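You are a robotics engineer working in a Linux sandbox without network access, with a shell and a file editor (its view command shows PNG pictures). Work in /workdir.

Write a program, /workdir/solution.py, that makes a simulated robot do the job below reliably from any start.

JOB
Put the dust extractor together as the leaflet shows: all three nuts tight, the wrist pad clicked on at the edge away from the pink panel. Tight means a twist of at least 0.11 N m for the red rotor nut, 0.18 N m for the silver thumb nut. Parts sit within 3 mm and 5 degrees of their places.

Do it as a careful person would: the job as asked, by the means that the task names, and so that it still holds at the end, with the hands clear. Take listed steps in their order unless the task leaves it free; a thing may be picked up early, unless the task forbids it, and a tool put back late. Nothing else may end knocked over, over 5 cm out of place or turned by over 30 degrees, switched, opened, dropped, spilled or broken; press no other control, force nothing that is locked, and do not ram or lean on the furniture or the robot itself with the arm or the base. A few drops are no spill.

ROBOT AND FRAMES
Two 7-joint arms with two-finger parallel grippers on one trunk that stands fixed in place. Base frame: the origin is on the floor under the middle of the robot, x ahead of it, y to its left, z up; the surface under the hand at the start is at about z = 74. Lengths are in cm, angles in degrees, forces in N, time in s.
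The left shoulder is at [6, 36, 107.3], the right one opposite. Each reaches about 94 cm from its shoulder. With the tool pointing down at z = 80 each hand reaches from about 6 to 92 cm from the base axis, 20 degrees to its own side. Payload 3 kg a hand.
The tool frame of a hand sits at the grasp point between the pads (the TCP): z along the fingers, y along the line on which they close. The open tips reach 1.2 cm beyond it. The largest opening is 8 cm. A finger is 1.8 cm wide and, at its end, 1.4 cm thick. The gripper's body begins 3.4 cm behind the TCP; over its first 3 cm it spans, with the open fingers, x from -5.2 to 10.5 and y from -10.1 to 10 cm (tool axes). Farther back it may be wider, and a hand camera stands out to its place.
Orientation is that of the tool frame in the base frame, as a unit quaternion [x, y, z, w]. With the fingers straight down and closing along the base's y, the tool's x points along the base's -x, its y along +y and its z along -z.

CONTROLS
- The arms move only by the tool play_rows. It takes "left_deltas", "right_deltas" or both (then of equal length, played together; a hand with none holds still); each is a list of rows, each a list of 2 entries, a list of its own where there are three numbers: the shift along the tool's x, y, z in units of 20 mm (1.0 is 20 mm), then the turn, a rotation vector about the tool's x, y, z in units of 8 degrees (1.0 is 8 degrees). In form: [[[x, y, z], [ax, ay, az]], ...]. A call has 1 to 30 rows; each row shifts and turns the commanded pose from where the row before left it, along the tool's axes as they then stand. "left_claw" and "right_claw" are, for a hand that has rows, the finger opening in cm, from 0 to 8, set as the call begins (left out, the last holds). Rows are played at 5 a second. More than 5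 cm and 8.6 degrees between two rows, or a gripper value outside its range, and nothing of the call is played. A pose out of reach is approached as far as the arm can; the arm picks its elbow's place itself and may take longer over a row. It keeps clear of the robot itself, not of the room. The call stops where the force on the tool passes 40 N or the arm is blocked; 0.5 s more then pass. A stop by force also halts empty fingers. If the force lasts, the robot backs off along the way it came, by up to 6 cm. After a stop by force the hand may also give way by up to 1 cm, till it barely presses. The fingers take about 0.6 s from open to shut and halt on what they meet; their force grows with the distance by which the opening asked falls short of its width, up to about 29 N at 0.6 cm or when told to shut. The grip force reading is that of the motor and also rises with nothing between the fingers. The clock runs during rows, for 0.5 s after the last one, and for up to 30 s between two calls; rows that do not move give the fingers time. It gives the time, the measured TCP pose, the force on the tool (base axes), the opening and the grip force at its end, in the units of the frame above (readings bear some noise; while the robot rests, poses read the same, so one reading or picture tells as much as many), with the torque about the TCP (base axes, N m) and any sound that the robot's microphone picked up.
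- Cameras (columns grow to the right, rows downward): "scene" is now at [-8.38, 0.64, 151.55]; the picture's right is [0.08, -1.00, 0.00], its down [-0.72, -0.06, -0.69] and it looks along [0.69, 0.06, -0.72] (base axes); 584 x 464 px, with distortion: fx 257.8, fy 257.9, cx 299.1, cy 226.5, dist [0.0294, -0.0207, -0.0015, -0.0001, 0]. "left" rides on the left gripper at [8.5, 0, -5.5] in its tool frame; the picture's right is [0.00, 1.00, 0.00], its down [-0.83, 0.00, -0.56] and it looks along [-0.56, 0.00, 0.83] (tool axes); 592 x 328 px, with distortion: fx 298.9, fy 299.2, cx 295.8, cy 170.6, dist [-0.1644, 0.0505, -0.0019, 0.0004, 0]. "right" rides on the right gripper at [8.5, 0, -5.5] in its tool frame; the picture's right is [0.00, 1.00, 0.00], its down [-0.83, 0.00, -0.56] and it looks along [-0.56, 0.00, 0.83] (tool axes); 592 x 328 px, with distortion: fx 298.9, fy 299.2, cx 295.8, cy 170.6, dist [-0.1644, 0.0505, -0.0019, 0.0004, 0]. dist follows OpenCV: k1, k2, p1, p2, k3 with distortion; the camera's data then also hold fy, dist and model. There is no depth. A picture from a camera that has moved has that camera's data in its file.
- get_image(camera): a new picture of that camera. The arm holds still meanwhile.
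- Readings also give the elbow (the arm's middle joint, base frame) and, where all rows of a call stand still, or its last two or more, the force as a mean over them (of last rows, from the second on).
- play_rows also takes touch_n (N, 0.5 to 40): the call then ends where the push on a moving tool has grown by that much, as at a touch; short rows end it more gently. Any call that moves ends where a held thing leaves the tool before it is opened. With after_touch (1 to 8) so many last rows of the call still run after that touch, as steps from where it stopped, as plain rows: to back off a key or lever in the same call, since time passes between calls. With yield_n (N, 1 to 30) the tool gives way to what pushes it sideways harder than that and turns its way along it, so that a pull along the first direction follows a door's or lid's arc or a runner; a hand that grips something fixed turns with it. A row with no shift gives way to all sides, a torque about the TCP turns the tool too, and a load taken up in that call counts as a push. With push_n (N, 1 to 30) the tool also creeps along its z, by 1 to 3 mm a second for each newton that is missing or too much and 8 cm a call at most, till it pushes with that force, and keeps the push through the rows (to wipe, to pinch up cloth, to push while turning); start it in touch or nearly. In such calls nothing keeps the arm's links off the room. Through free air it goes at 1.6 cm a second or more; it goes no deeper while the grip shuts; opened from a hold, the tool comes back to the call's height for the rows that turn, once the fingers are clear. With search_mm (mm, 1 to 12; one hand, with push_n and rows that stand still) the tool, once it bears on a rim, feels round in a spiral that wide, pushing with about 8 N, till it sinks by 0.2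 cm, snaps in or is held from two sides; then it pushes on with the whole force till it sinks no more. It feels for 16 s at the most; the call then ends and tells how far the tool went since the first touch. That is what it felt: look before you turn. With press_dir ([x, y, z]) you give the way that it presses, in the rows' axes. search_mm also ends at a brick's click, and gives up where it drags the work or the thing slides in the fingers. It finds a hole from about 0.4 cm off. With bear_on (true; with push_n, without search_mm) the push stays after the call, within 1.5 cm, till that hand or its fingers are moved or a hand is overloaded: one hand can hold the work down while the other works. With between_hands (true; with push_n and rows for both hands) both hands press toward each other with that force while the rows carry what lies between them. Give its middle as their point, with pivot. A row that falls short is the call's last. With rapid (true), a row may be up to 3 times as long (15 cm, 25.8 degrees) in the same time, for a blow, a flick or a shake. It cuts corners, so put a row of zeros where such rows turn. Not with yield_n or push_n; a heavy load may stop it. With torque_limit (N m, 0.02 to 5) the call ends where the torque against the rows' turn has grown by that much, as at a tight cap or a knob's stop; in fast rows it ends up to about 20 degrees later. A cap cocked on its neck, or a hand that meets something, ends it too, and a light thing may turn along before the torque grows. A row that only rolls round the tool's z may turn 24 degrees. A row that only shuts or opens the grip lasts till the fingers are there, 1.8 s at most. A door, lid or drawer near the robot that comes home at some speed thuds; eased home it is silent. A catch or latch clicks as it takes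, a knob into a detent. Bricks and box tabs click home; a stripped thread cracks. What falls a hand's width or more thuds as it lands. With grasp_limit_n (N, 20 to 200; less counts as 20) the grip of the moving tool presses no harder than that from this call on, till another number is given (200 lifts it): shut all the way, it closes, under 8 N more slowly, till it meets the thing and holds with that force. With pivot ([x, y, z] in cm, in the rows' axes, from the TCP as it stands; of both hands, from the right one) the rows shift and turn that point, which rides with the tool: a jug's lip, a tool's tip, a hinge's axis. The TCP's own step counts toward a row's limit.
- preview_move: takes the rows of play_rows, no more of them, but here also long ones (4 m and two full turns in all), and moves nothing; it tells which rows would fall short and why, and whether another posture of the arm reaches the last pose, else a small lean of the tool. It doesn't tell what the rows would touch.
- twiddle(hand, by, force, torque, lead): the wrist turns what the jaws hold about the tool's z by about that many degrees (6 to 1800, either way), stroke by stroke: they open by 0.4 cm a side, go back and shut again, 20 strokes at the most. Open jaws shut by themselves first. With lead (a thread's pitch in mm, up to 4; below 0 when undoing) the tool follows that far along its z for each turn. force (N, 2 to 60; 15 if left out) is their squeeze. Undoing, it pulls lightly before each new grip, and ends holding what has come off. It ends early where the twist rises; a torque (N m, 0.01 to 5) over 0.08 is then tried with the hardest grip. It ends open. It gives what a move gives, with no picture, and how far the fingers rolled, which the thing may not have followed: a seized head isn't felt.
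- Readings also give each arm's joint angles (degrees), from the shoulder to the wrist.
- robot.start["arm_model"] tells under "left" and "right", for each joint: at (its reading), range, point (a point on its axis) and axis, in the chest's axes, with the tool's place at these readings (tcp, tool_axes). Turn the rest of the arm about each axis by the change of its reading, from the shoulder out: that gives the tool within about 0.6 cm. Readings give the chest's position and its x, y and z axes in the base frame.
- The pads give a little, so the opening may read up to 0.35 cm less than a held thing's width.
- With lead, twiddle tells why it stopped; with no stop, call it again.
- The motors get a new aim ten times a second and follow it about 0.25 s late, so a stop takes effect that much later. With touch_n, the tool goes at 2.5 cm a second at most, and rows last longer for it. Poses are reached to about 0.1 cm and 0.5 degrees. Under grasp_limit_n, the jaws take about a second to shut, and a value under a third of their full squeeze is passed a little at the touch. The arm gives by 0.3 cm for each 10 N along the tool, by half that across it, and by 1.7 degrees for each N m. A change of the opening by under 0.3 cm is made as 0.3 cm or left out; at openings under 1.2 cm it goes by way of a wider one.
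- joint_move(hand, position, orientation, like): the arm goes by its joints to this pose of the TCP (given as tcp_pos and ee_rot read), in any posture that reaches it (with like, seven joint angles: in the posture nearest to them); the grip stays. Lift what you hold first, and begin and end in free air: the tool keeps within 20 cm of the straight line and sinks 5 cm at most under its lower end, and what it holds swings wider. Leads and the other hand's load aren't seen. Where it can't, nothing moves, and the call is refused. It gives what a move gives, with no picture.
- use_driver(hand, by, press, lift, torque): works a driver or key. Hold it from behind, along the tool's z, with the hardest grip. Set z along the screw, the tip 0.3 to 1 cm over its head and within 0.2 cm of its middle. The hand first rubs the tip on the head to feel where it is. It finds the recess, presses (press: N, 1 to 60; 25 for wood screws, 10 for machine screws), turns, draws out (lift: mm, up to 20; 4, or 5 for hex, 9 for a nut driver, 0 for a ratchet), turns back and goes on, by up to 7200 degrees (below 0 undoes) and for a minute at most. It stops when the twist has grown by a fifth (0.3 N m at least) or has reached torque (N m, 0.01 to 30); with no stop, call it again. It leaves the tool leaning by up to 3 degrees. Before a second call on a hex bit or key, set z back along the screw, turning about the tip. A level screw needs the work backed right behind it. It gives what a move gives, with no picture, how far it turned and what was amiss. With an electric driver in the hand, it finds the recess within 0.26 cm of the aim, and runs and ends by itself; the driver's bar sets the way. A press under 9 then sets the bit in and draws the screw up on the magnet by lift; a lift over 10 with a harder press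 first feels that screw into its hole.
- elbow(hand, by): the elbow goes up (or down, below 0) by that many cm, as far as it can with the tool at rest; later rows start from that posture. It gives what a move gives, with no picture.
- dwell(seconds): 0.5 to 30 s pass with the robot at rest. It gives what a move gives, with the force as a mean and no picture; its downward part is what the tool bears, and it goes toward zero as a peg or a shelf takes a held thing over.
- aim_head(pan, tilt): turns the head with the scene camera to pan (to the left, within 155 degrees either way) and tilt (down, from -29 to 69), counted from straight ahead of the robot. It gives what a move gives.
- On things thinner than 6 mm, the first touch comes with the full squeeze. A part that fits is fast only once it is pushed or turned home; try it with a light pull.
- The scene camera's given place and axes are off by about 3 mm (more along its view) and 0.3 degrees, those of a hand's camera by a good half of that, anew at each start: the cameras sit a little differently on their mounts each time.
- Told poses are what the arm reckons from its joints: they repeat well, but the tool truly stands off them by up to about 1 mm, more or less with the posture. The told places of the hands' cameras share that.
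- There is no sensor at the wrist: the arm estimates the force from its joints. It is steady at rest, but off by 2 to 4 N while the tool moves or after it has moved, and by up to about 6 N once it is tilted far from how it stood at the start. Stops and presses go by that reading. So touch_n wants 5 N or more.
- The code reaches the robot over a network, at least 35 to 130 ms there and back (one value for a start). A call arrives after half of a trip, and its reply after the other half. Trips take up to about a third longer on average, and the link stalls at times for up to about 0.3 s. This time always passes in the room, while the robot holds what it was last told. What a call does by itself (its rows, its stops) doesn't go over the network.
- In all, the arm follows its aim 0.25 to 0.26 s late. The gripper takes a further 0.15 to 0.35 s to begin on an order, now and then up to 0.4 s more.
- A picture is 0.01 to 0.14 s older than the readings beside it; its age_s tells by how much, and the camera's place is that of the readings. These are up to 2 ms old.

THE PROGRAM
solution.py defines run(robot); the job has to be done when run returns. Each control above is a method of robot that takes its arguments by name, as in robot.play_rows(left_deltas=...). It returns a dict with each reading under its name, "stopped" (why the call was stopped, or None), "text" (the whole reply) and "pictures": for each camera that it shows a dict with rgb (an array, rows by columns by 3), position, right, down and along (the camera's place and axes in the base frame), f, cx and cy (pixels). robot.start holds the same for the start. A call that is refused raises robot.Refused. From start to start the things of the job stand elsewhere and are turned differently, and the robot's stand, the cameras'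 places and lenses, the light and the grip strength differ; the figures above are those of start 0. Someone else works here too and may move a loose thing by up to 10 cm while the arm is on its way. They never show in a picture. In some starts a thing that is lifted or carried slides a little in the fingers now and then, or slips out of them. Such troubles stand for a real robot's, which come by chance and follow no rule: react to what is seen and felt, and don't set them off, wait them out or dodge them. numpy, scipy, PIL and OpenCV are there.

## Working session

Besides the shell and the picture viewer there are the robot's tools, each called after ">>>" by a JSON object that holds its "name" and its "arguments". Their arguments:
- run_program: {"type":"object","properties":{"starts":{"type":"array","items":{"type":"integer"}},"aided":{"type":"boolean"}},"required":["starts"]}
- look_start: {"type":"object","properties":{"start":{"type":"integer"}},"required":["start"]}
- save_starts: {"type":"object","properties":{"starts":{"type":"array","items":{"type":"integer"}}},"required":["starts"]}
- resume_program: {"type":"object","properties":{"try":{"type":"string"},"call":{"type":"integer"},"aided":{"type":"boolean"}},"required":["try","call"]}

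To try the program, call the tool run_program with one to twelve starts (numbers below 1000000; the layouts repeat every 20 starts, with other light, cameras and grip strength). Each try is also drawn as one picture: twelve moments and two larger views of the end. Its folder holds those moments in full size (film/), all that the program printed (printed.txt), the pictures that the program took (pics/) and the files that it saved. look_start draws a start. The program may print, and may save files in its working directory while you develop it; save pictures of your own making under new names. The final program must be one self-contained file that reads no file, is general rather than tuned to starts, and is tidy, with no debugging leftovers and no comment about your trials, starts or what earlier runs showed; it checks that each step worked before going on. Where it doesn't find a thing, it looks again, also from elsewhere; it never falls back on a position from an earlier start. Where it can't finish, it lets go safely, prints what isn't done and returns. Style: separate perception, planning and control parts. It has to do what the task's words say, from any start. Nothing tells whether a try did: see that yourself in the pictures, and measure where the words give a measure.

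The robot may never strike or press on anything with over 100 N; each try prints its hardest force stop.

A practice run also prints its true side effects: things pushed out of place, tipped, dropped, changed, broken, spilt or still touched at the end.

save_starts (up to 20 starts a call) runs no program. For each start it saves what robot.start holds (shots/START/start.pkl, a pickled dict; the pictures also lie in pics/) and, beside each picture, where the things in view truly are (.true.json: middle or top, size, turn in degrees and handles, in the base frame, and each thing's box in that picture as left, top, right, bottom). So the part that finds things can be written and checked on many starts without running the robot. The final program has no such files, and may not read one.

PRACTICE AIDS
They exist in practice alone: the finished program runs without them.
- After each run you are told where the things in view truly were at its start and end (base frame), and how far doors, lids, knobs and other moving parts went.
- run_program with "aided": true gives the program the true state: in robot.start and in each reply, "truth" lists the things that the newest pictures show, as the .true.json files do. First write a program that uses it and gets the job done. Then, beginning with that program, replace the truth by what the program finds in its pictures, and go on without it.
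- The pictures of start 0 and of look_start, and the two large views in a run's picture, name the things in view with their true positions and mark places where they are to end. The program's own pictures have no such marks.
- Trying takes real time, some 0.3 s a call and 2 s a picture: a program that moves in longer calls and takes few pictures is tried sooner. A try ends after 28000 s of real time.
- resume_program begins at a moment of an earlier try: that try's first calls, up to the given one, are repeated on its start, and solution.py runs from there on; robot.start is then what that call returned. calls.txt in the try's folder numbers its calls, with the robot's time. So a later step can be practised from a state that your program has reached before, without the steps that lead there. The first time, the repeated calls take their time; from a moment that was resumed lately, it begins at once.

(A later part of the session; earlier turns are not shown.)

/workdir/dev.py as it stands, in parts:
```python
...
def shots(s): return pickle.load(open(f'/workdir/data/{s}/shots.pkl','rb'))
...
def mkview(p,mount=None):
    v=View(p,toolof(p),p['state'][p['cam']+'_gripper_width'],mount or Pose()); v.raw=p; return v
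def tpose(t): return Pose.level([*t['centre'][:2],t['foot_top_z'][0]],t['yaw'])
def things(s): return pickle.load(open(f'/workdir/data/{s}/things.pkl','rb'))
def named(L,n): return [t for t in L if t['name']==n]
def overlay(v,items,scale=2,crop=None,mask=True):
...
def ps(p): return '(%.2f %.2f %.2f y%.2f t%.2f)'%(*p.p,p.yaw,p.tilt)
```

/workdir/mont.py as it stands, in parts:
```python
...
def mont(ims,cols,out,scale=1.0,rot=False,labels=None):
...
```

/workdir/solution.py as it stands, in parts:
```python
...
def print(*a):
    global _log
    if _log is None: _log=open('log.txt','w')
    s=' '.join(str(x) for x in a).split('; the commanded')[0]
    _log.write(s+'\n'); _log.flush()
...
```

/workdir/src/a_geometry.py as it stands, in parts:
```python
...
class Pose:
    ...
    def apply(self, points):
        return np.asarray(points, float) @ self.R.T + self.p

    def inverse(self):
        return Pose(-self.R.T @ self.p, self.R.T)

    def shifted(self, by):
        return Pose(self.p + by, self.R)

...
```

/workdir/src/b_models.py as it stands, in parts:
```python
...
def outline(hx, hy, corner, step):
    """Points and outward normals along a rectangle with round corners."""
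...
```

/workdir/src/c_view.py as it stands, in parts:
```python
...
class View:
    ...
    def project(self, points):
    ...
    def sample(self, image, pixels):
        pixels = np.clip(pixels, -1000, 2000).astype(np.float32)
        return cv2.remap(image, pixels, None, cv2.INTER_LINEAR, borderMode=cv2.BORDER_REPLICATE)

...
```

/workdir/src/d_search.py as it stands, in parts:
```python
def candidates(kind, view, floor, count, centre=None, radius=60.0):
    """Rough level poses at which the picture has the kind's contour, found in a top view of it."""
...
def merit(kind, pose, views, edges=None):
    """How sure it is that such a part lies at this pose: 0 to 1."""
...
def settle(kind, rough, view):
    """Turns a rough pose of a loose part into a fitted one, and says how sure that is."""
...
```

```bash
cd /workdir; cat shp.py mont.py; ls start0/pics; cat solution.py; python3 -c "
from dev import *
for t in things(0): print(t)
"
```

```text
from dev import *
def mounts():
    return {k:Pose(*v) for k,v in pickle.load(open('/workdir/mounts.pkl','rb')).items()}
def shape_fit(build,x0,inst,slack,mount_slack=None,iters=(4,3,2,2),sx=0.3):
    """inst: list of [pose0,views]; returns params"""
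    names=list(x0); x=np.array([x0[n] for n in names],float); k=len(x)
    poses=[i[0] for i in inst]; told=[[v.camera for v in i[1]] for i in inst]
    for reach in iters:
        B=lambda x:build(**dict(zip(names,x)))
        e=B(x); de=[B(x+1e-4*np.eye(k)[j]) for j in range(k)]
        A=np.eye(k)/sx**2*1e-2; b=np.zeros(k)
        for n,(p0,V) in enumerate(inst):
            for v,c in zip(V,told[n]): v.camera=c
            p=poses[n]=fit(e,p0,V,slack,(6,4,3,2,2),mount_slack=mount_slack)
            sl=np.r_[slack,mount_slack or np.full(6,1e-5)]
            m=told[n][0].inverse()@V[0].camera
            ch=np.r_[p.p-p0.p,rotation_vector(p.R@p0.R.T),m.p,rotation_vector(m.R)]
            pl=e.placed(p); J=[];r=[];w=[]
            for v in V:
                t=v.camera.p-pl.point; f1=(pl.face1*t).sum(1)>0; f2=(pl.face2*t).sum(1)>0
                vis=np.where(pl.smooth,f1!=f2,f1|f2); vis&=v.sees(v.project(pl.point))
                off,cl,sp=edge_equations(v,pl,p.p,reach)
                if len(off)==0: continue
                push=sp[:,:3]
                Js=np.stack([((p.apply(d.point)-pl.point)[vis]*push).sum(1)*1e4 if len(d.point)==len(e.point) else 0*off for d in de],1)
                J.append(np.hstack([Js,sp]));r.append(off);w.append(cl/(1+(off/(0.35*reach))**2))
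            if not J: continue
            J=np.vstack(J);r=np.concatenate(r);w=np.concatenate(w)
            N=J.T@(J*w[:,None]);g=J.T@(w*r); N[k:,k:]+=np.diag(sl**-2); g[k:]-=ch/sl**2
            S=np.linalg.solve(N[k:,k:],N[k:,:k])
            A+=N[:k,:k]-N[:k,k:]@S; b+=g[:k]-S.T@g[k:]
        x=x+np.linalg.solve(A+np.eye(k)*5,b)
    sd=np.sqrt(np.diag(np.linalg.inv(A)))
    sup=[support(B(x),p,i[1])[0] for p,i in zip(poses,inst)]
    print(' '.join(f'{n}={a:.3f}({s:.3f})' for n,a,s in zip(names,x,sd)),'support %.2f min %.2f'%(np.mean(sup),np.min(sup)))
    return dict(zip(names,x)),poses
def instances(name,starts=range(20),flat=True):
    M=mounts(); out=[]
    for s in starts:
        S=shots(s); idx=[i for i,p in enumerate(S) if p['tag']==name+' A']
        for i in idx:
            h=S[i]['cam']; tcp=toolof(S[i+1]).p
            t=min(named(S[i+1]['truth'],name),key=lambda t:np.linalg.norm(np.array(t['centre'][:2])-tcp[:2]))
            if np.linalg.norm(np.array(t['centre'][:2])-tcp[:2])>1: continue
            if flat and t['tilt']>1: continue
            if not any(np.allclose(u['centre'],t['centre']) for u in named(S[i]['truth'],name)): continue
            out.append([tpose(t),[mkview(S[j],M[s,h]) for j in (i,i+1)],s,t])
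    return out
import sys,pickle,numpy as np,cv2
def mont(ims,cols,out,scale=1.0,rot=False,labels=None):
    L=[]
    for i,im in enumerate(ims):
        if rot: im=im[::-1,::-1]
        im=cv2.resize(np.ascontiguousarray(im),None,fx=scale,fy=scale,interpolation=cv2.INTER_CUBIC if scale>1 else cv2.INTER_AREA)
        cv2.putText(im,str(labels[i] if labels else i),(4,16),0,0.55,(255,255,0),2)
        L.append(im)
    H=max(i.shape[0] for i in L);W=max(i.shape[1] for i in L)
    L=[np.pad(i,((0,H-i.shape[0]),(0,W-i.shape[1]),(0,0))) for i in L]
    while len(L)%cols:L.append(np.zeros_like(L[0]))
    m=np.vstack([np.hstack(L[r:r+cols]) for r in range(0,len(L),cols)])
    cv2.imwrite(out,m[...,::-1])
if __name__=='__main__':
    S=pickle.load(open(sys.argv[1],'rb'))
    idx=eval(sys.argv[2]) if sys.argv[2]!='all' else range(len(S))
    mont([S[i]['rgb'] for i in idx],int(sys.argv[3]),'v/m.png',float(sys.argv[4]),len(sys.argv)>5,[f"{i} {S[i].get('tag','')}" for i in idx])
000_left.json
000_left.png
000_right.json
000_right.png
000_scene.json
000_scene.png
import numpy as np, pickle, time
from scipy.spatial.transform import Rotation as Rot
DOWN=Rot.from_quat([0,1,0,0])
def down(yaw=0,pitch=0):
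    return Rot.from_euler('z',yaw,degrees=True)*Rot.from_euler('y',-pitch,degrees=True)*DOWN
class R:
    def __init__(s,robot):
        s.r=robot; s.last=dict(robot.start); s.n=0; s.shots=[]
    def upd(s,o):
        s.last.update(o); return o
    def pose(s,h):
        return np.array(s.last[h+'_tcp_pos'],float),Rot.from_quat(s.last[h+'_ee_rot'])
    def rows(s,p,q,p1,q1,step=4.0,ang=8.0):
        p1=np.array(p1,float)
        rv=(q.inv()*q1).as_rotvec(degrees=True)
        n=int(max(1,np.ceil(np.linalg.norm(p1-p)/step),np.ceil(np.linalg.norm(rv)/ang)))
        out=[]
        for i in range(n):
            qi=q*Rot.from_rotvec(rv*i/n,degrees=True)
            out.append([(qi.inv().apply((p1-p)/n)/2).tolist(),(rv/n/8).tolist()])
        return out
    def move(s,h,p1,q1=None,step=4.0,ang=8.0,claw=None,still=0,**kw):
        p,q=s.pose(h)
        if q1 is None:q1=q
        rows=s.rows(p,q,p1,q1,step,ang)+[[[0,0,0],[0,0,0]]]*still
        for i in range(0,len(rows),30):
            a={h+'_deltas':rows[i:i+30]}
            if claw is not None:a[h+'_claw']=claw
            o=s.upd(s.r.play_rows(**a,**kw))
            if o['stopped']: break
        p,q=s.pose(h)
        print('move',h,np.round(p1,2),'err',np.round(p-p1,2),round(np.degrees((q.inv()*q1).magnitude()),2),'F',o[h+'_wrist_force'],'w',o[h+'_gripper_width'],'t',o['clock'],o['stopped'])
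        return o
    def claw(s,h,w,n=4,**kw):
        o=s.upd(s.r.play_rows(**{h+'_deltas':[[[0,0,0],[0,0,0]]]*n,h+'_claw':w},**kw))
        print('claw',h,w,o[h+'_gripper_width'],o[h+'_grip_force'],o[h+'_wrist_force'],o[h+'_tcp_pos'],o['stopped'])
        return o
    def shot(s,cam,tag=''):
        o=s.upd(s.r.get_image(camera=cam))
        p=dict(o['pictures'][cam]); p['tag']=tag; p['cam']=cam; p['truth']=o.get('truth')
        p['state']={k:v for k,v in s.last.items() if k not in('pictures','arm_model','truth')}
        s.shots.append(p); return p
    def save(s):
        pickle.dump(s.shots,open('shots.pkl','wb'))
    def look(s,h,cam_pos,yaw=0,pitch=0,tag=''):
        q=down(yaw,pitch)
        s.move(h,np.array(cam_pos)-q.apply([8.5,0,-5.5]),q)
        return s.shot(h,tag)
def T(robot,name):
    return [t for t in robot.start['truth'] if t['name']==name]
def aim(r,h,target,dist,yaw=0,elev=90,tag=''):
    """camera looks at target from dist, elevation elev, heading yaw"""
    pitch=(90-elev)-34.2
    q=down(yaw,pitch)
    along=q.apply([-0.562,0,0.827])
    return r.look(h,np.array(target)-dist*along,yaw,pitch,tag)
Z=[[0,0,0],[0,0,0]]
def J(r,h): print('   J',r.last[h+'_joint angles'],r.last[h+'_elbow'])
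def tr(r,n,i=0):
    return [t for t in r.last['truth'] if t['name']==n][i]
def show(r,o,h,tag=''):
    extra=[l for l in o['text'].split('\n') if not l.startswith(('left','right','chest','head','clock'))]
    print(tag,'t',o['clock'],'p',o[h+'_tcp_pos'],'yaw',round(yawof(r,h),1),'F',o[h+'_wrist_force'],'M',o[h+'_moment'],'w',o[h+'_gripper_width'],o[h+'_grip_force'],extra)
def yawof(r,h):
    x=r.pose(h)[1].apply([-1,0,0]); return np.degrees(np.arctan2(x[1],x[0]))
def play(r,h,rows,tag='',claw=None,**kw):
    a={h+'_deltas':rows}
    if claw is not None: a[h+'_claw']=claw
    o=r.upd(r.r.play_rows(**a,**kw)); show(r,o,h,tag); return o
def truth(r,cam,*names):
    r.shot(cam)
    for t in r.last['truth']:
        if t['name'] in names: print('   TRUE',t)
def pick(r,h,p,yaw,w,**kw):
    r.move(h,[p[0],p[1],88],down(yaw),claw=w)
    r.move(h,[p[0],p[1],p[2]+2],down(yaw),step=2)
    r.move(h,p,down(yaw),step=0.5)
    r.claw(h,0,**kw)
    r.move(h,[p[0],p[1],88],down(yaw),step=1.5)
import builtins
_log=None
def print(*a):
    global _log
    if _log is None: _log=open('log.txt','w')
    s=' '.join(str(x) for x in a).split('; the commanded')[0]
    _log.write(s+'\n'); _log.flush()
def brief(r,*names):
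    s=''
    for t in r.last['truth']:
        if t['name'] in names: s+=f" | {t['name'].split()[-2][:3]} {t['name'].split()[-1][:4]} {t['centre']} y{t['yaw']} t{t['tilt']} {t['foot_top_z']}"
    print('   TRUE',s)
def truth(r,cam,*names):
    r.shot(cam); brief(r,*names)
def mz(r,h,n=6):
    v=[r.upd(r.r.dwell(seconds=0.5))[h+'_moment'][2] for i in range(n)]
    return f'{np.mean(v):.3f}+-{np.std(v):.3f} ({v[0]})'
def rot2(v,a):
    a=np.radians(a); return np.array([v[0]*np.cos(a)-v[1]*np.sin(a),v[0]*np.sin(a)+v[1]*np.cos(a)])
def near(a,ref,per=180): return ref+(a-ref+per/2)%per-per/2
def fine(r,h,p,yaw):
    for i in range(3):
        r.move(h,p,down(yaw),step=2)
        if np.linalg.norm(r.pose(h)[0][:2]-p[:2])<0.04 and abs(near(yawof(r,h),yaw,360)-yaw)<0.2: break
def place(r,h,xy,yaw,z0,z1,names,w,force=6,zt=90):
    r.move(h,[*r.pose(h)[0][:2],zt],step=2)
    r.move(h,[*xy,zt],down(yaw))
    fine(r,h,np.array([*xy,z0]),yaw)
    truth(r,h,*names)
    o=r.move(h,[*xy,z1-0.5],down(yaw),step=0.3,touch_n=force); show(r,o,h,'down to %.2f'%z1); brief(r,*names)
    if o[h+'_tcp_pos'][2]>z1+0.2:
        play(r,h,[Z]*3,'search',push_n=force+2,search_mm=4); brief(r,*names)
        o=r.move(h,[*r.pose(h)[0][:2],z1-0.5],step=0.3,touch_n=force); show(r,o,h,'down to %.2f'%z1); brief(r,*names)
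    if w:
        r.claw(h,w,n=1); r.move(h,[*r.pose(h)[0][:2],zt],step=2); truth(r,h,*names)
def roll(r,h,deg,dz=0,claw=None,pre=0,post=0,**kw):
    n=int(np.ceil(abs(deg)/23.5))
    rows=[Z]*pre+[[[0,0,dz/n/2],[0,0,deg/n/8]]]*n+[Z]*post
    a={h+'_deltas':rows}
    if claw is not None:a[h+'_claw']=claw
    return r.upd(r.r.play_rows(**a,**kw))
def run(robot):
    r=R(robot); h='left'
    show(r,r.last,h,'start'); J(r,h); truth(r,h,'silver thumb nut','extractor housing')
    p0=r.pose(h)[0]; w=r.last[h+'_gripper_width']
    j7=r.last[h+'_joint angles'][6]
    r.claw(h,3.3,n=1)
    roll(r,h,j7-80); J(r,h)
    if abs(r.last[h+'_joint angles'][6]-80)>10:
        return
    for i in range(14):
        o=r.claw(h,w-0.15,n=1)
        o=roll(r,h,230,dz=0.04); m1=o[h+'_moment'][2]; show(r,o,h,'turned')
        o=r.claw(h,3.3,n=1); m0=o[h+'_moment'][2]
        print(i,'held twist',round(m1-m0,3)); brief(r,'silver thumb nut','extractor housing')
        if abs(m1-m0)>0.1: break
        roll(r,h,-230)
    roll(r,h,-230)
    for i in range(5):
        o=r.claw(h,0,n=1)
        o=roll(r,h,12); m1=o[h+'_moment'][2]; show(r,o,h,'turned')
        o=r.claw(h,3.3,n=1); m0=o[h+'_moment'][2]
        print(i,'held twist',round(m1-m0,3)); brief(r,'silver thumb nut','extractor housing')
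    o=r.claw(h,0,n=1)
    for i in range(3):
        o=roll(r,h,50);show(r,o,h,'turned'); brief(r,'silver thumb nut','extractor housing')
    o=r.claw(h,3.3,n=1); show(r,o,h,'open')
    r.move(h,[*p0[:2],95],step=2); r.move(h,[55,25,95],down(-40))
    h='right'
    r.move(h,[51,-38,92],down(0),claw=4.6); r.shot(h); t=tr(r,'wrist pad'); c=t['centre']
    pick(r,h,[c[0],c[1],76.3],near(t['yaw'],0),4.6)
    r.move(h,[*r.pose(h)[0][:2],90]); r.move(h,[60,-5,90]); r.shot(h); r.shot('scene'); g=tr(r,'extractor grille'); H=tr(r,'extractor housing'); t=tr(r,'wrist pad')
    brief(r,'extractor grille','wrist pad','extractor housing')
    off=np.array(t['centre'][:2])-r.pose(h)[0][:2]; print('off',off)
    xy=np.array(g['centre'][:2])+rot2([0,5.2],g['yaw'])-off
    yaw=near(g['yaw'],0)
    r.move(h,[*xy,88],down(yaw)); fine(r,h,np.array([*xy,84.6]),yaw); truth(r,h,'wrist pad','extractor grille')
    o=r.move(h,[*xy,82.9],down(yaw),step=0.2,touch_n=5); show(r,o,h,'touch'); brief(r,'wrist pad','extractor grille')
    for f in (8,12,16,20,25,30):
        play(r,h,[Z]*5,'push %d'%f,push_n=f); brief(r,'wrist pad','extractor grille')
    o=r.move(h,r.pose(h)[0]+[0,0,0.9],step=0.15,touch_n=5); show(r,o,h,'pull'); brief(r,'wrist pad','extractor grille')
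    r.claw(h,4.6); r.move(h,[*xy,92]); truth(r,h,'wrist pad','extractor grille'); r.save()
{'name': 'extractor housing', 'centre': [73.3, 4.3, 78.6], 'size': [18.0, 14.0, 9.2], 'yaw': -1.0, 'tilt': 0, 'foot_top_z': [74.0, 83.2]}
{'name': 'extractor rotor', 'centre': [52.2, 27.9, 75.7], 'size': [11.2, 11.2, 1.9], 'yaw': 28.0, 'tilt': 0, 'foot_top_z': [74.8, 76.7]}
{'name': 'filter frame', 'centre': [73.2, 34.7, 76.2], 'size': [18.0, 14.0, 2.8], 'yaw': -92.0, 'tilt': 0, 'foot_top_z': [74.8, 77.6]}
{'name': 'filter cartridge', 'centre': [55.7, -10.0, 76.0], 'size': [5.6, 12.2, 2.4], 'yaw': -179.0, 'tilt': 0, 'foot_top_z': [74.8, 77.2]}
{'name': 'filter cartridge', 'centre': [56.6, -20.6, 76.0], 'size': [5.6, 12.2, 2.4], 'yaw': -90.0, 'tilt': 0, 'foot_top_z': [74.8, 77.2]}
{'name': 'extractor grille', 'centre': [76.7, -19.7, 75.6], 'size': [18.0, 14.0, 1.6], 'yaw': -113.0, 'tilt': 0, 'foot_top_z': [74.8, 76.4]}
{'name': 'red rotor nut', 'centre': [49.6, 40.6, 75.3], 'size': [2.5, 2.5, 1.1], 'yaw': 105.0, 'tilt': 0, 'foot_top_z': [74.8, 75.9]}
{'name': 'silver thumb nut', 'centre': [57.9, 42.7, 75.4], 'size': [2.6, 2.6, 1.3], 'yaw': -92.0, 'tilt': 0, 'foot_top_z': [74.8, 76.1]}
{'name': 'silver thumb nut', 'centre': [63.2, 45.8, 75.4], 'size': [2.6, 2.6, 1.3], 'yaw': 10.0, 'tilt': 0, 'foot_top_z': [74.8, 76.1]}
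{'name': 'wrist pad', 'centre': [56.6, -28.8, 75.9], 'size': [11.0, 3.2, 2.3], 'yaw': 0.0, 'tilt': 0, 'foot_top_z': [74.8, 77.1]}
{'name': 'rotor board', 'centre': [65.2, 34.9, 74.4], 'size': [22.0, 33.0, 0.8], 'yaw': -92.0, 'tilt': 0, 'foot_top_z': [74.0, 74.8]}
{'name': 'filter board', 'centre': [65.6, -20.0, 74.4], 'size': [24.0, 33.0, 0.8], 'yaw': -90.0, 'tilt': 0, 'foot_top_z': [74.0, 74.8]}
{'name': 'black powder jar', 'centre': [74.6, -44.0, 76.1], 'size': [3.0, 3.0, 4.2], 'yaw': -90.0, 'tilt': 0, 'foot_top_z': [74.0, 78.2]}
{'name': 'dust extractor leaflet', 'centre': [95.6, 17.9, 87.3], 'size': [42.0, 19.3, 26.5], 'yaw': -88.0, 'tilt': 0, 'foot_top_z': [74.0, 100.5]}
{'name': 'yellow powder jar', 'centre': [81.1, -44.0, 76.1], 'size': [3.0, 3.0, 4.2], 'yaw': -90.0, 'tilt': 0, 'foot_top_z': [74.0, 78.2]}
{'name': 'purple powder jar', 'centre': [74.6, -50.5, 76.1], 'size': [3.0, 3.0, 4.2], 'yaw': -90.0, 'tilt': 0, 'foot_top_z': [74.0, 78.2]}
```

View /workdir/start0/pics/000_scene.png

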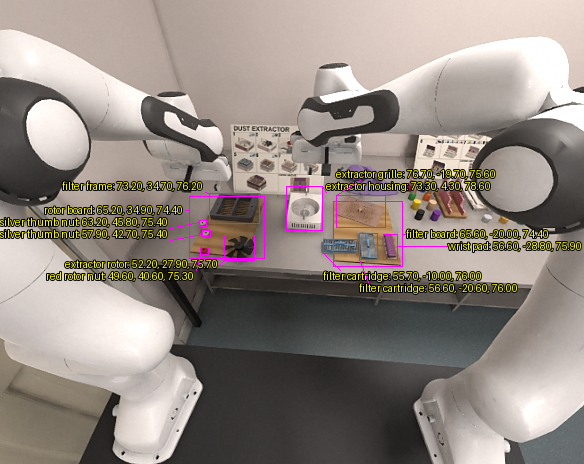

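```bash
cd /workdir; cat > t7.py <<'E'
from dev import *
def bd(p,t):
    q=tpose(t).inverse().apply([*p[:2],0])[:2]; d=np.abs(q)-np.array(t['size'][:2])/2
    return np.linalg.norm(np.maximum(d,0))+min(d.max(),0)
for s in range(20):
    T=things(s); H=named(T,'extractor housing')[0]; rb=named(T,'rotor board')[0]; fb=named(T,'filter board')[0]
    h=tpose(H); cor=h.apply(outline(9,7,.88,1)[0])
    need=0
    for need in np.arange(0,25,.5):
        g=h.shifted([-need,0,0]); L=np.linalg.norm(g.apply([[7.6,0,0],[-7.6,0,0]])[:,:2]-[6,36],axis=1).max(); R=np.linalg.norm(g.apply([[0,5.2,0],[0,-5.2,0],[3.3,0,0],[-3.3,0,0]])[:,:2]-[6,-36],axis=1).max()
        if max(L,R)<77: break
    parts=[t for t in T if any(k in t['name'] for k in('rotor','nut','frame','cartr','grille','pad')) and 'board' not in t['name']]
    near=sorted((round(bd(t['centre'],H),1),t['name'].split()[-1][:4]) for t in parts)[:2]
    nuts=[t for t in parts if 'nut' in t['name']]
    gap=min(bd(n['centre'],t)-1.3 if 'nut' not in t['name'] and 'rotor' not in t['name'] else np.linalg.norm(np.subtract(n['centre'],t['centre'])[:2])-1.3-t['size'][0]/2 for n in nuts for t in parts if t is not n)
    far=max(np.linalg.norm(np.array(t['centre'][:2])-[6,36 if t['centre'][1]>H['centre'][1] else -36]) for t in parts)
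    print(s,'H',H['centre'][:2],H['yaw'],'bx',rb['centre'][0],'gapc %.1f'%((rb['centre'][1]-11+fb['centre'][1]+12)/2),'clear %.1f %.1f'%(min(bd(c,rb) for c in cor),min(bd(c,fb) for c in cor)),'drag',need,[(float(a),b) for a,b in near],'nutgap %.1f far %.0f'%(gap,far))
E
python3 t7.py; python3 -c "
import pickle
s=pickle.load(open('shots/0/start.pkl','rb'))
print([(j['range']) for j in s['arm_model']['left']['joints']] if 'joints' in s['arm_model']['left'] else s['arm_model']['left'].keys())
print([(j['range']) for j in s['arm_model']['right']['joints']] if 'joints' in s['arm_model']['right'] else '')
"; ls runs/010_start12 runs/010_start12/film
```

```text
0 H [73.3, 4.3] -1.0 bx 65.2 gapc 7.9 clear 12.2 5.2 drag 5.5 [(11.3, 'cart'), (16.9, 'gril')] nutgap 2.5 far 73
1 H [64.1, 0.0] -9.0 bx 65.9 gapc -2.0 clear 4.1 8.3 drag 0.0 [(8.3, 'roto'), (15.2, 'cart')] nutgap 1.6 far 69
2 H [71.2, -8.0] -90.0 bx 70.6 gapc -6.1 clear 8.0 4.0 drag 8.5 [(8.2, 'cart'), (15.8, 'fram')] nutgap 2.9 far 75
3 H [62.9, -1.5] 5.0 bx 55.6 gapc -1.9 clear 7.8 8.7 drag 0.0 [(15.1, 'cart'), (18.1, 'roto')] nutgap 3.3 far 64
4 H [68.0, -9.6] -136.0 bx 65.6 gapc -7.0 clear 7.7 2.5 drag 2.0 [(11.1, 'cart'), (17.7, 'cart')] nutgap 1.7 far 71
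5 H [74.4, 2.6] -93.0 bx 65.4 gapc 2.8 clear 6.8 6.3 drag 7.0 [(14.4, 'cart'), (14.4, 'roto')] nutgap 2.6 far 68
6 H [70.3, -9.0] 92.0 bx 65.6 gapc -7.0 clear 8.8 4.8 drag 8.5 [(10.5, 'cart'), (17.1, 'gril')] nutgap 1.7 far 69
7 H [68.0, -7.9] -178.0 bx 65.3 gapc -7.9 clear 7.2 7.5 drag 6.5 [(9.3, 'cart'), (14.2, 'roto')] nutgap 1.7 far 70
8 H [52.2, 3.9] -54.0 bx 50.3 gapc 4.0 clear 4.4 4.3 drag 0.0 [(12.2, 'cart'), (16.0, 'fram')] nutgap 1.8 far 54
9 H [67.2, 2.6] 90.0 bx 70.6 gapc 3.4 clear 7.4 5.5 drag 0.0 [(9.3, 'cart'), (13.1, 'roto')] nutgap 1.7 far 76
10 H [68.2, -4.3] 65.0 bx 70.3 gapc -6.6 clear 3.5 7.9 drag 0.0 [(12.0, 'cart'), (14.8, 'roto')] nutgap 1.8 far 74
11 H [73.6, -5.8] -92.0 bx 70.7 gapc -7.1 clear 5.2 7.4 drag 8.5 [(10.1, 'cart'), (12.6, 'roto')] nutgap 3.5 far 75
12 H [65.6, -1.7] 8.0 bx 60.6 gapc -1.8 clear 7.6 7.7 drag 0.0 [(12.1, 'cart'), (17.9, 'gril')] nutgap 1.6 far 64
13 H [56.9, -1.7] -100.0 bx 50.6 gapc -2.0 clear 5.8 6.4 drag 0.0 [(12.2, 'cart'), (17.9, 'roto')] nutgap 2.5 far 56
14 H [69.0, -7.0] 169.0 bx 64.8 gapc -8.3 clear 5.1 7.6 drag 8.0 [(13.2, 'cart'), (14.9, 'fram')] nutgap 3.0 far 73
15 H [67.7, -3.4] -67.0 bx 60.6 gapc -2.0 clear 6.7 3.9 drag 3.5 [(11.2, 'gril'), (15.1, 'cart')] nutgap 1.7 far 64
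16 H [60.5, 1.0] 15.0 bx 56.0 gapc 3.0 clear 9.7 5.3 drag 0.0 [(11.5, 'cart'), (17.8, 'roto')] nutgap 1.7 far 59
17 H [61.6, -6.2] 30.0 bx 65.6 gapc -6.1 clear 5.0 5.0 drag 0.0 [(8.7, 'cart'), (14.0, 'roto')] nutgap 1.7 far 71
18 H [60.9, -4.8] 160.0 bx 60.6 gapc -2.0 clear 9.4 3.8 drag 0.0 [(12.2, 'cart'), (16.0, 'fram')] nutgap 4.9 far 66
19 H [65.7, -7.0] -163.0 bx 66.4 gapc -1.6 clear 12.9 1.9 drag 2.0 [(6.0, 'cart'), (14.5, 'cart')] nutgap 1.7 far 69
dict_keys(['at', 'range', 'point', 'axis', 'slides', 'tcp', 'tool_axes'])

runs/010_start12:
calls.txt
film
film.png
log.txt
pics
printed.txt
shots.pkl
solution.py

runs/010_start12/film:
00_253s.png
01_267s.png
02_267s.png
03_283s.png
04_298s.png
05_316s.png
06_316s.png
07_334s.png
08_352s.png
09_373s.png
10_373s.png
11_379s.png
```

View /workdir/runs/010_start12/film.png

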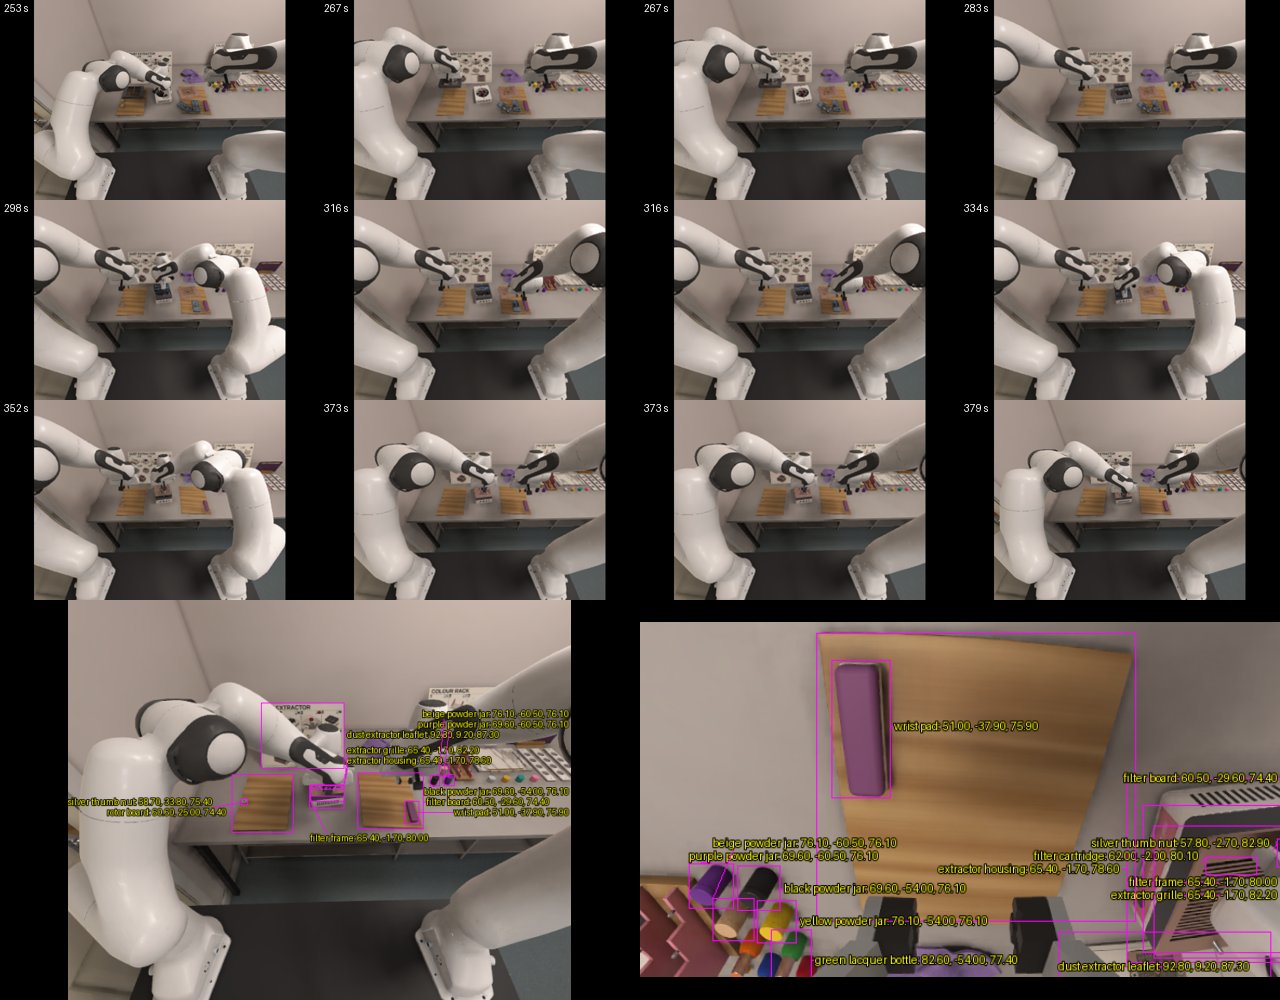

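```bash
cd /workdir; python3 -c "
import pickle
s=pickle.load(open('shots/0/start.pkl','rb'))
print(s['arm_model']['left']['range'],s['arm_model']['right']['range'],s['arm_model']['left']['point'][0],s['arm_model']['right']['point'][0])
print([k for k in s])
for r in ('010','011','016'):
    S=pickle.load(open(f'runs/{r}_start12/shots.pkl','rb'))
    print(r,[(i,p['cam'][0],[round(x) for x in p['state'].get(p['cam']+'_tcp_pos',[])],p['state'].get(p['cam']+'_gripper_width')) for i,p in enumerate(S)])
"
```

```text
[[-164.0, 164.0], [-99.0, 99.0], [-164.0, 164.0], [6.0, 174.0], [-164.0, 164.0], [-33.0, 179.0], [-209.0, 119.0]] [[-164.0, 164.0], [-99.0, 99.0], [-164.0, 164.0], [6.0, 174.0], [-164.0, 164.0], [-33.0, 179.0], [-209.0, 119.0]] [6.0, 36.0, 0.0] [6.0, -36.0, 0.0]
['stopped', 'text', 'clock', 'left_tcp_pos', 'left_ee_rot', 'left_wrist_force', 'left_moment', 'left_gripper_width', 'left_grip_force', 'left_joint angles', 'left_elbow', 'right_tcp_pos', 'right_ee_rot', 'right_wrist_force', 'right_moment', 'right_gripper_width', 'right_grip_force', 'right_joint angles', 'right_elbow', 'chest position', 'chest axes', 'head pan, tilt', 'pictures', 'arm_model']
010 [(0, 'l', [69, 25, 88], 0.77), (1, 'l', [65, -2, 86], 0.77), (2, 'l', [65, -2, 90], 2.48), (3, 'r', [51, -20, 88], 0.53), (4, 'r', [69, -1, 85], 0.53), (5, 'r', [69, -2, 90], 1.82), (6, 'r', [52, -30, 88], 0.53), (7, 'r', [62, -2, 85], 0.53), (8, 'r', [62, -2, 90], 1.82), (9, 'r', [69, -26, 88], 1.71), (10, 'r', [66, -2, 85], 1.71), (11, 'r', [66, -2, 90], 3.01), (12, 'l', [53, 33, 88], 2.48), (13, 'l', [58, -3, 85], 2.48)]
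011 [(0, 'r', [51, -38, 88], 3.15), (1, 'r', [62, -13, 88], 3.15), (2, 'r', [62, -12, 89], 4.34), (3, 'r', [53, -12, 99], 3.01)]
016 [(0, 'l', [58, -3, 84], 2.48), (1, 'r', [51, -38, 92], 4.58), (2, 'r', [60, -5, 90], 3.15), (3, 's', [], None), (4, 'r', [65, 3, 85], 3.15), (5, 'r', [65, 3, 92], 4.65)]
```

```bash
cd /workdir; python3 - <<'E'
import pickle
from mont import mont
S=pickle.load(open('runs/010_start12/shots.pkl','rb')); P=pickle.load(open('runs/016_start12/shots.pkl','rb'))
mont([S[i]['rgb'] for i in (1,4,8,10,11,13)]+[P[0]['rgb'],P[4]['rgb'],P[5]['rgb']],3,'v/m.png',0.8,True)
E
```

```text
(no output)
```

View /workdir/v/m.png

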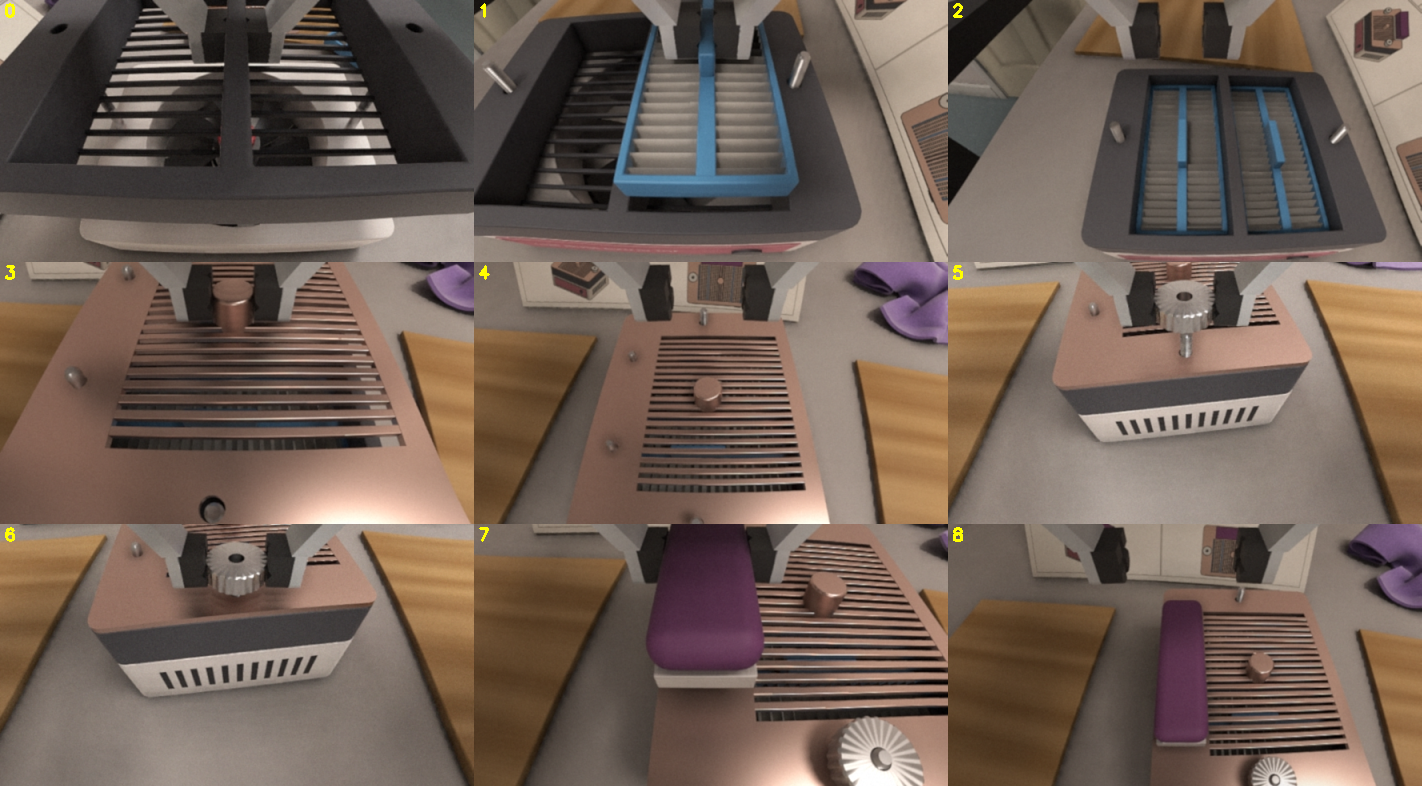

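```bash
cd /workdir; export OMP_NUM_THREADS=1 OPENBLAS_NUM_THREADS=1; cat > t8.py <<'E'
from shp import *
ims=[];lab=[]
for s,name,kind in [(4,'filter frame',FRAME),(6,'filter frame',FRAME),(17,'filter frame',FRAME)]:
    S=shots(s); t=named(things(s),name)[0]
    for i in (0,2):
        v=mkview(S[i]); c=candidates(kind,v,74.8,3); print(s,i,ps(tpose(t)),[ps(x) for x in c])
        m,p=settle(kind,c[0],v); print('   ',round(m,2),ps(p),'true merit',round(merit(kind,fit(kind.edges,tpose(t),[v],(.5,.5,.4,3,3,3)),[v]),2))
        ims.append(overlay(v,[(kind.contour,c[0])],1)); lab.append(f'{s} {i}')
mont(ims,2,'v/m.png',1.0,labels=lab)
E
python3 t8.py
```

```text
4 0 (73.60 20.00 74.80 y-90.00 t0.00) ['(34.90 24.24 74.80 y0.00 t0.00)', '(57.10 23.94 74.80 y0.00 t0.00)', '(57.10 15.84 74.80 y0.00 t0.00)']
    0.3 (35.11 24.95 74.69 y-0.00 t1.78) true merit 0.87
4 2 (73.60 20.00 74.80 y-90.00 t0.00) ['(73.30 22.75 74.80 y87.71 t0.00)', '(73.00 17.35 74.80 y87.71 t0.00)', '(68.50 -6.65 74.80 y42.10 t0.00)']
    0.47 (73.47 21.53 74.81 y90.44 t0.53) true merit 0.83
6 0 (73.60 20.00 74.80 y-90.00 t0.00) ['(34.90 24.13 74.80 y0.00 t0.00)', '(57.10 24.13 74.80 y0.00 t0.00)', '(57.10 16.03 74.80 y0.00 t0.00)']
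    0.29 (35.08 24.87 74.75 y-0.03 t1.54) true merit 0.86
6 2 (73.60 20.00 74.80 y-90.00 t0.00) ['(73.00 22.73 74.80 y87.71 t0.00)', '(72.70 17.33 74.80 y87.71 t0.00)', '(69.10 -5.47 74.80 y87.71 t0.00)']
    0.42 (73.36 20.94 74.69 y90.26 t0.73) true merit 0.78
17 0 (73.60 20.00 74.80 y-90.00 t0.00) ['(35.20 24.28 74.80 y0.00 t0.00)', '(57.10 16.18 74.80 y0.00 t0.00)', '(57.40 23.98 74.80 y0.00 t0.00)']
    0.28 (35.31 24.19 74.72 y0.40 t2.23) true merit 0.89
17 2 (73.60 20.00 74.80 y-90.00 t0.00) ['(73.30 22.93 74.80 y87.71 t0.00)', '(62.50 -2.87 74.80 y31.57 t0.00)', '(73.30 12.73 74.80 y91.21 t0.00)']
    0.47 (73.61 21.45 74.56 y89.99 t1.19) true merit 0.87
```

View /workdir/v/m.png

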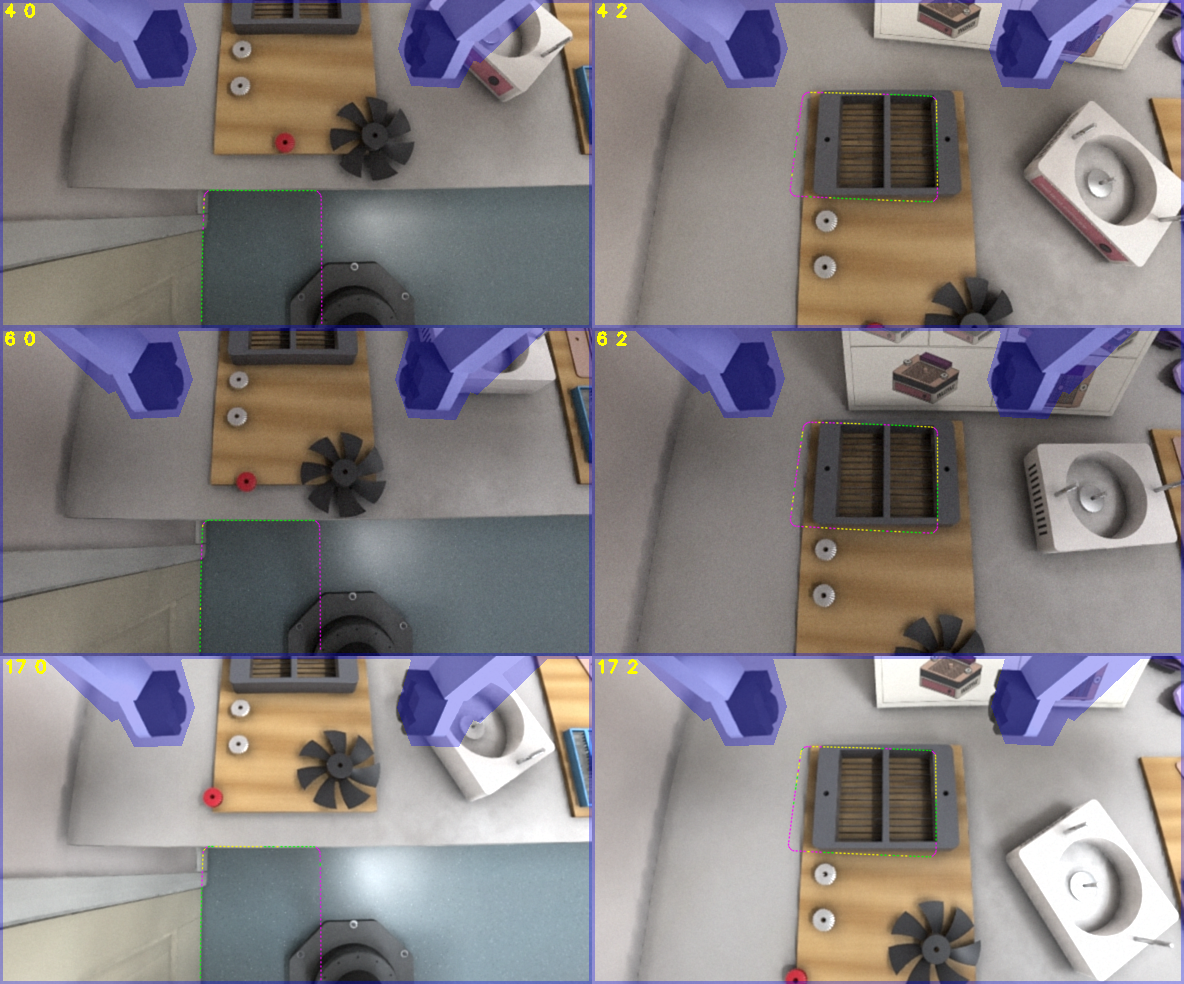

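```bash
cd /workdir; export OMP_NUM_THREADS=1 OPENBLAS_NUM_THREADS=1; cat > t8.py <<'E'
from shp import *
s=4;kind=FRAME
S=shots(s); t=named(things(s),'filter frame')[0]; view=mkview(S[2]); print(view.camera.p)
y=np.arange(8,32,0.3); 
for z in (76.4,):
    px=view.project(np.stack([73.6+3+0*y,y,z+0*y],-1))
    tint=np.log(view.image+8)@np.float32(kind.tint)
    top=view.sample(tint,px[None])[0]
    print([(round(float(a)-20,1),round(float(b),2)) for a,b in zip(y,top) if abs(abs(a-20)-8)<3])
print(kind.contour.point[:,:2].max(0),kind.contour.point[:,2].mean(),len(kind.contour.point))
c=kind.contour
print(np.c_[c.point[:,:2],np.cross(UP,c.along)[:,:2]][::12].round(2))
E
python3 t8.py
```

```text
[ 60.89  20.05 112.95]
[(-10.8, -4.72), (-10.5, -4.71), (-10.2, -4.75), (-9.9, -4.74), (-9.6, -4.68), (-9.3, -4.56), (-9.0, -4.5), (-8.7, -4.46), (-8.4, -4.46), (-8.1, -4.47), (-7.8, -4.48), (-7.5, -4.48), (-7.2, -4.51), (-6.9, -4.5), (-6.6, -4.47), (-6.3, -4.11), (-6.0, -3.89), (-5.7, -3.53), (-5.4, -3.53), (-5.1, -3.68), (5.1, -4.34), (5.4, -4.3), (5.7, -4.25), (6.0, -4.19), (6.3, -4.3), (6.6, -4.51), (6.9, -4.52), (7.2, -4.51), (7.5, -4.53), (7.8, -4.52), (8.1, -4.51), (8.4, -4.53), (8.7, -4.51), (9.0, -4.53), (9.3, -4.29), (9.6, -4.13), (9.9, -4.26), (10.2, -4.41), (10.5, -4.55), (10.8, -4.7)]
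[9.2 7.2] 1.5999999999999996 132
[[ 9.2  -6.05 -1.    0.  ]
 [ 9.2   0.   -1.    0.  ]
 [ 9.2   6.05 -1.    0.  ]
 [ 4.53  7.2  -0.   -1.  ]
 [-1.51  7.2  -0.   -1.  ]
 [-7.55  7.2  -0.   -1.  ]
 [-9.2   3.02  1.   -0.  ]
 [-9.2  -3.02  1.   -0.  ]
 [-7.55 -7.2   0.    1.  ]
 [-1.51 -7.2   0.    1.  ]
 [ 4.53 -7.2   0.    1.  ]]
```

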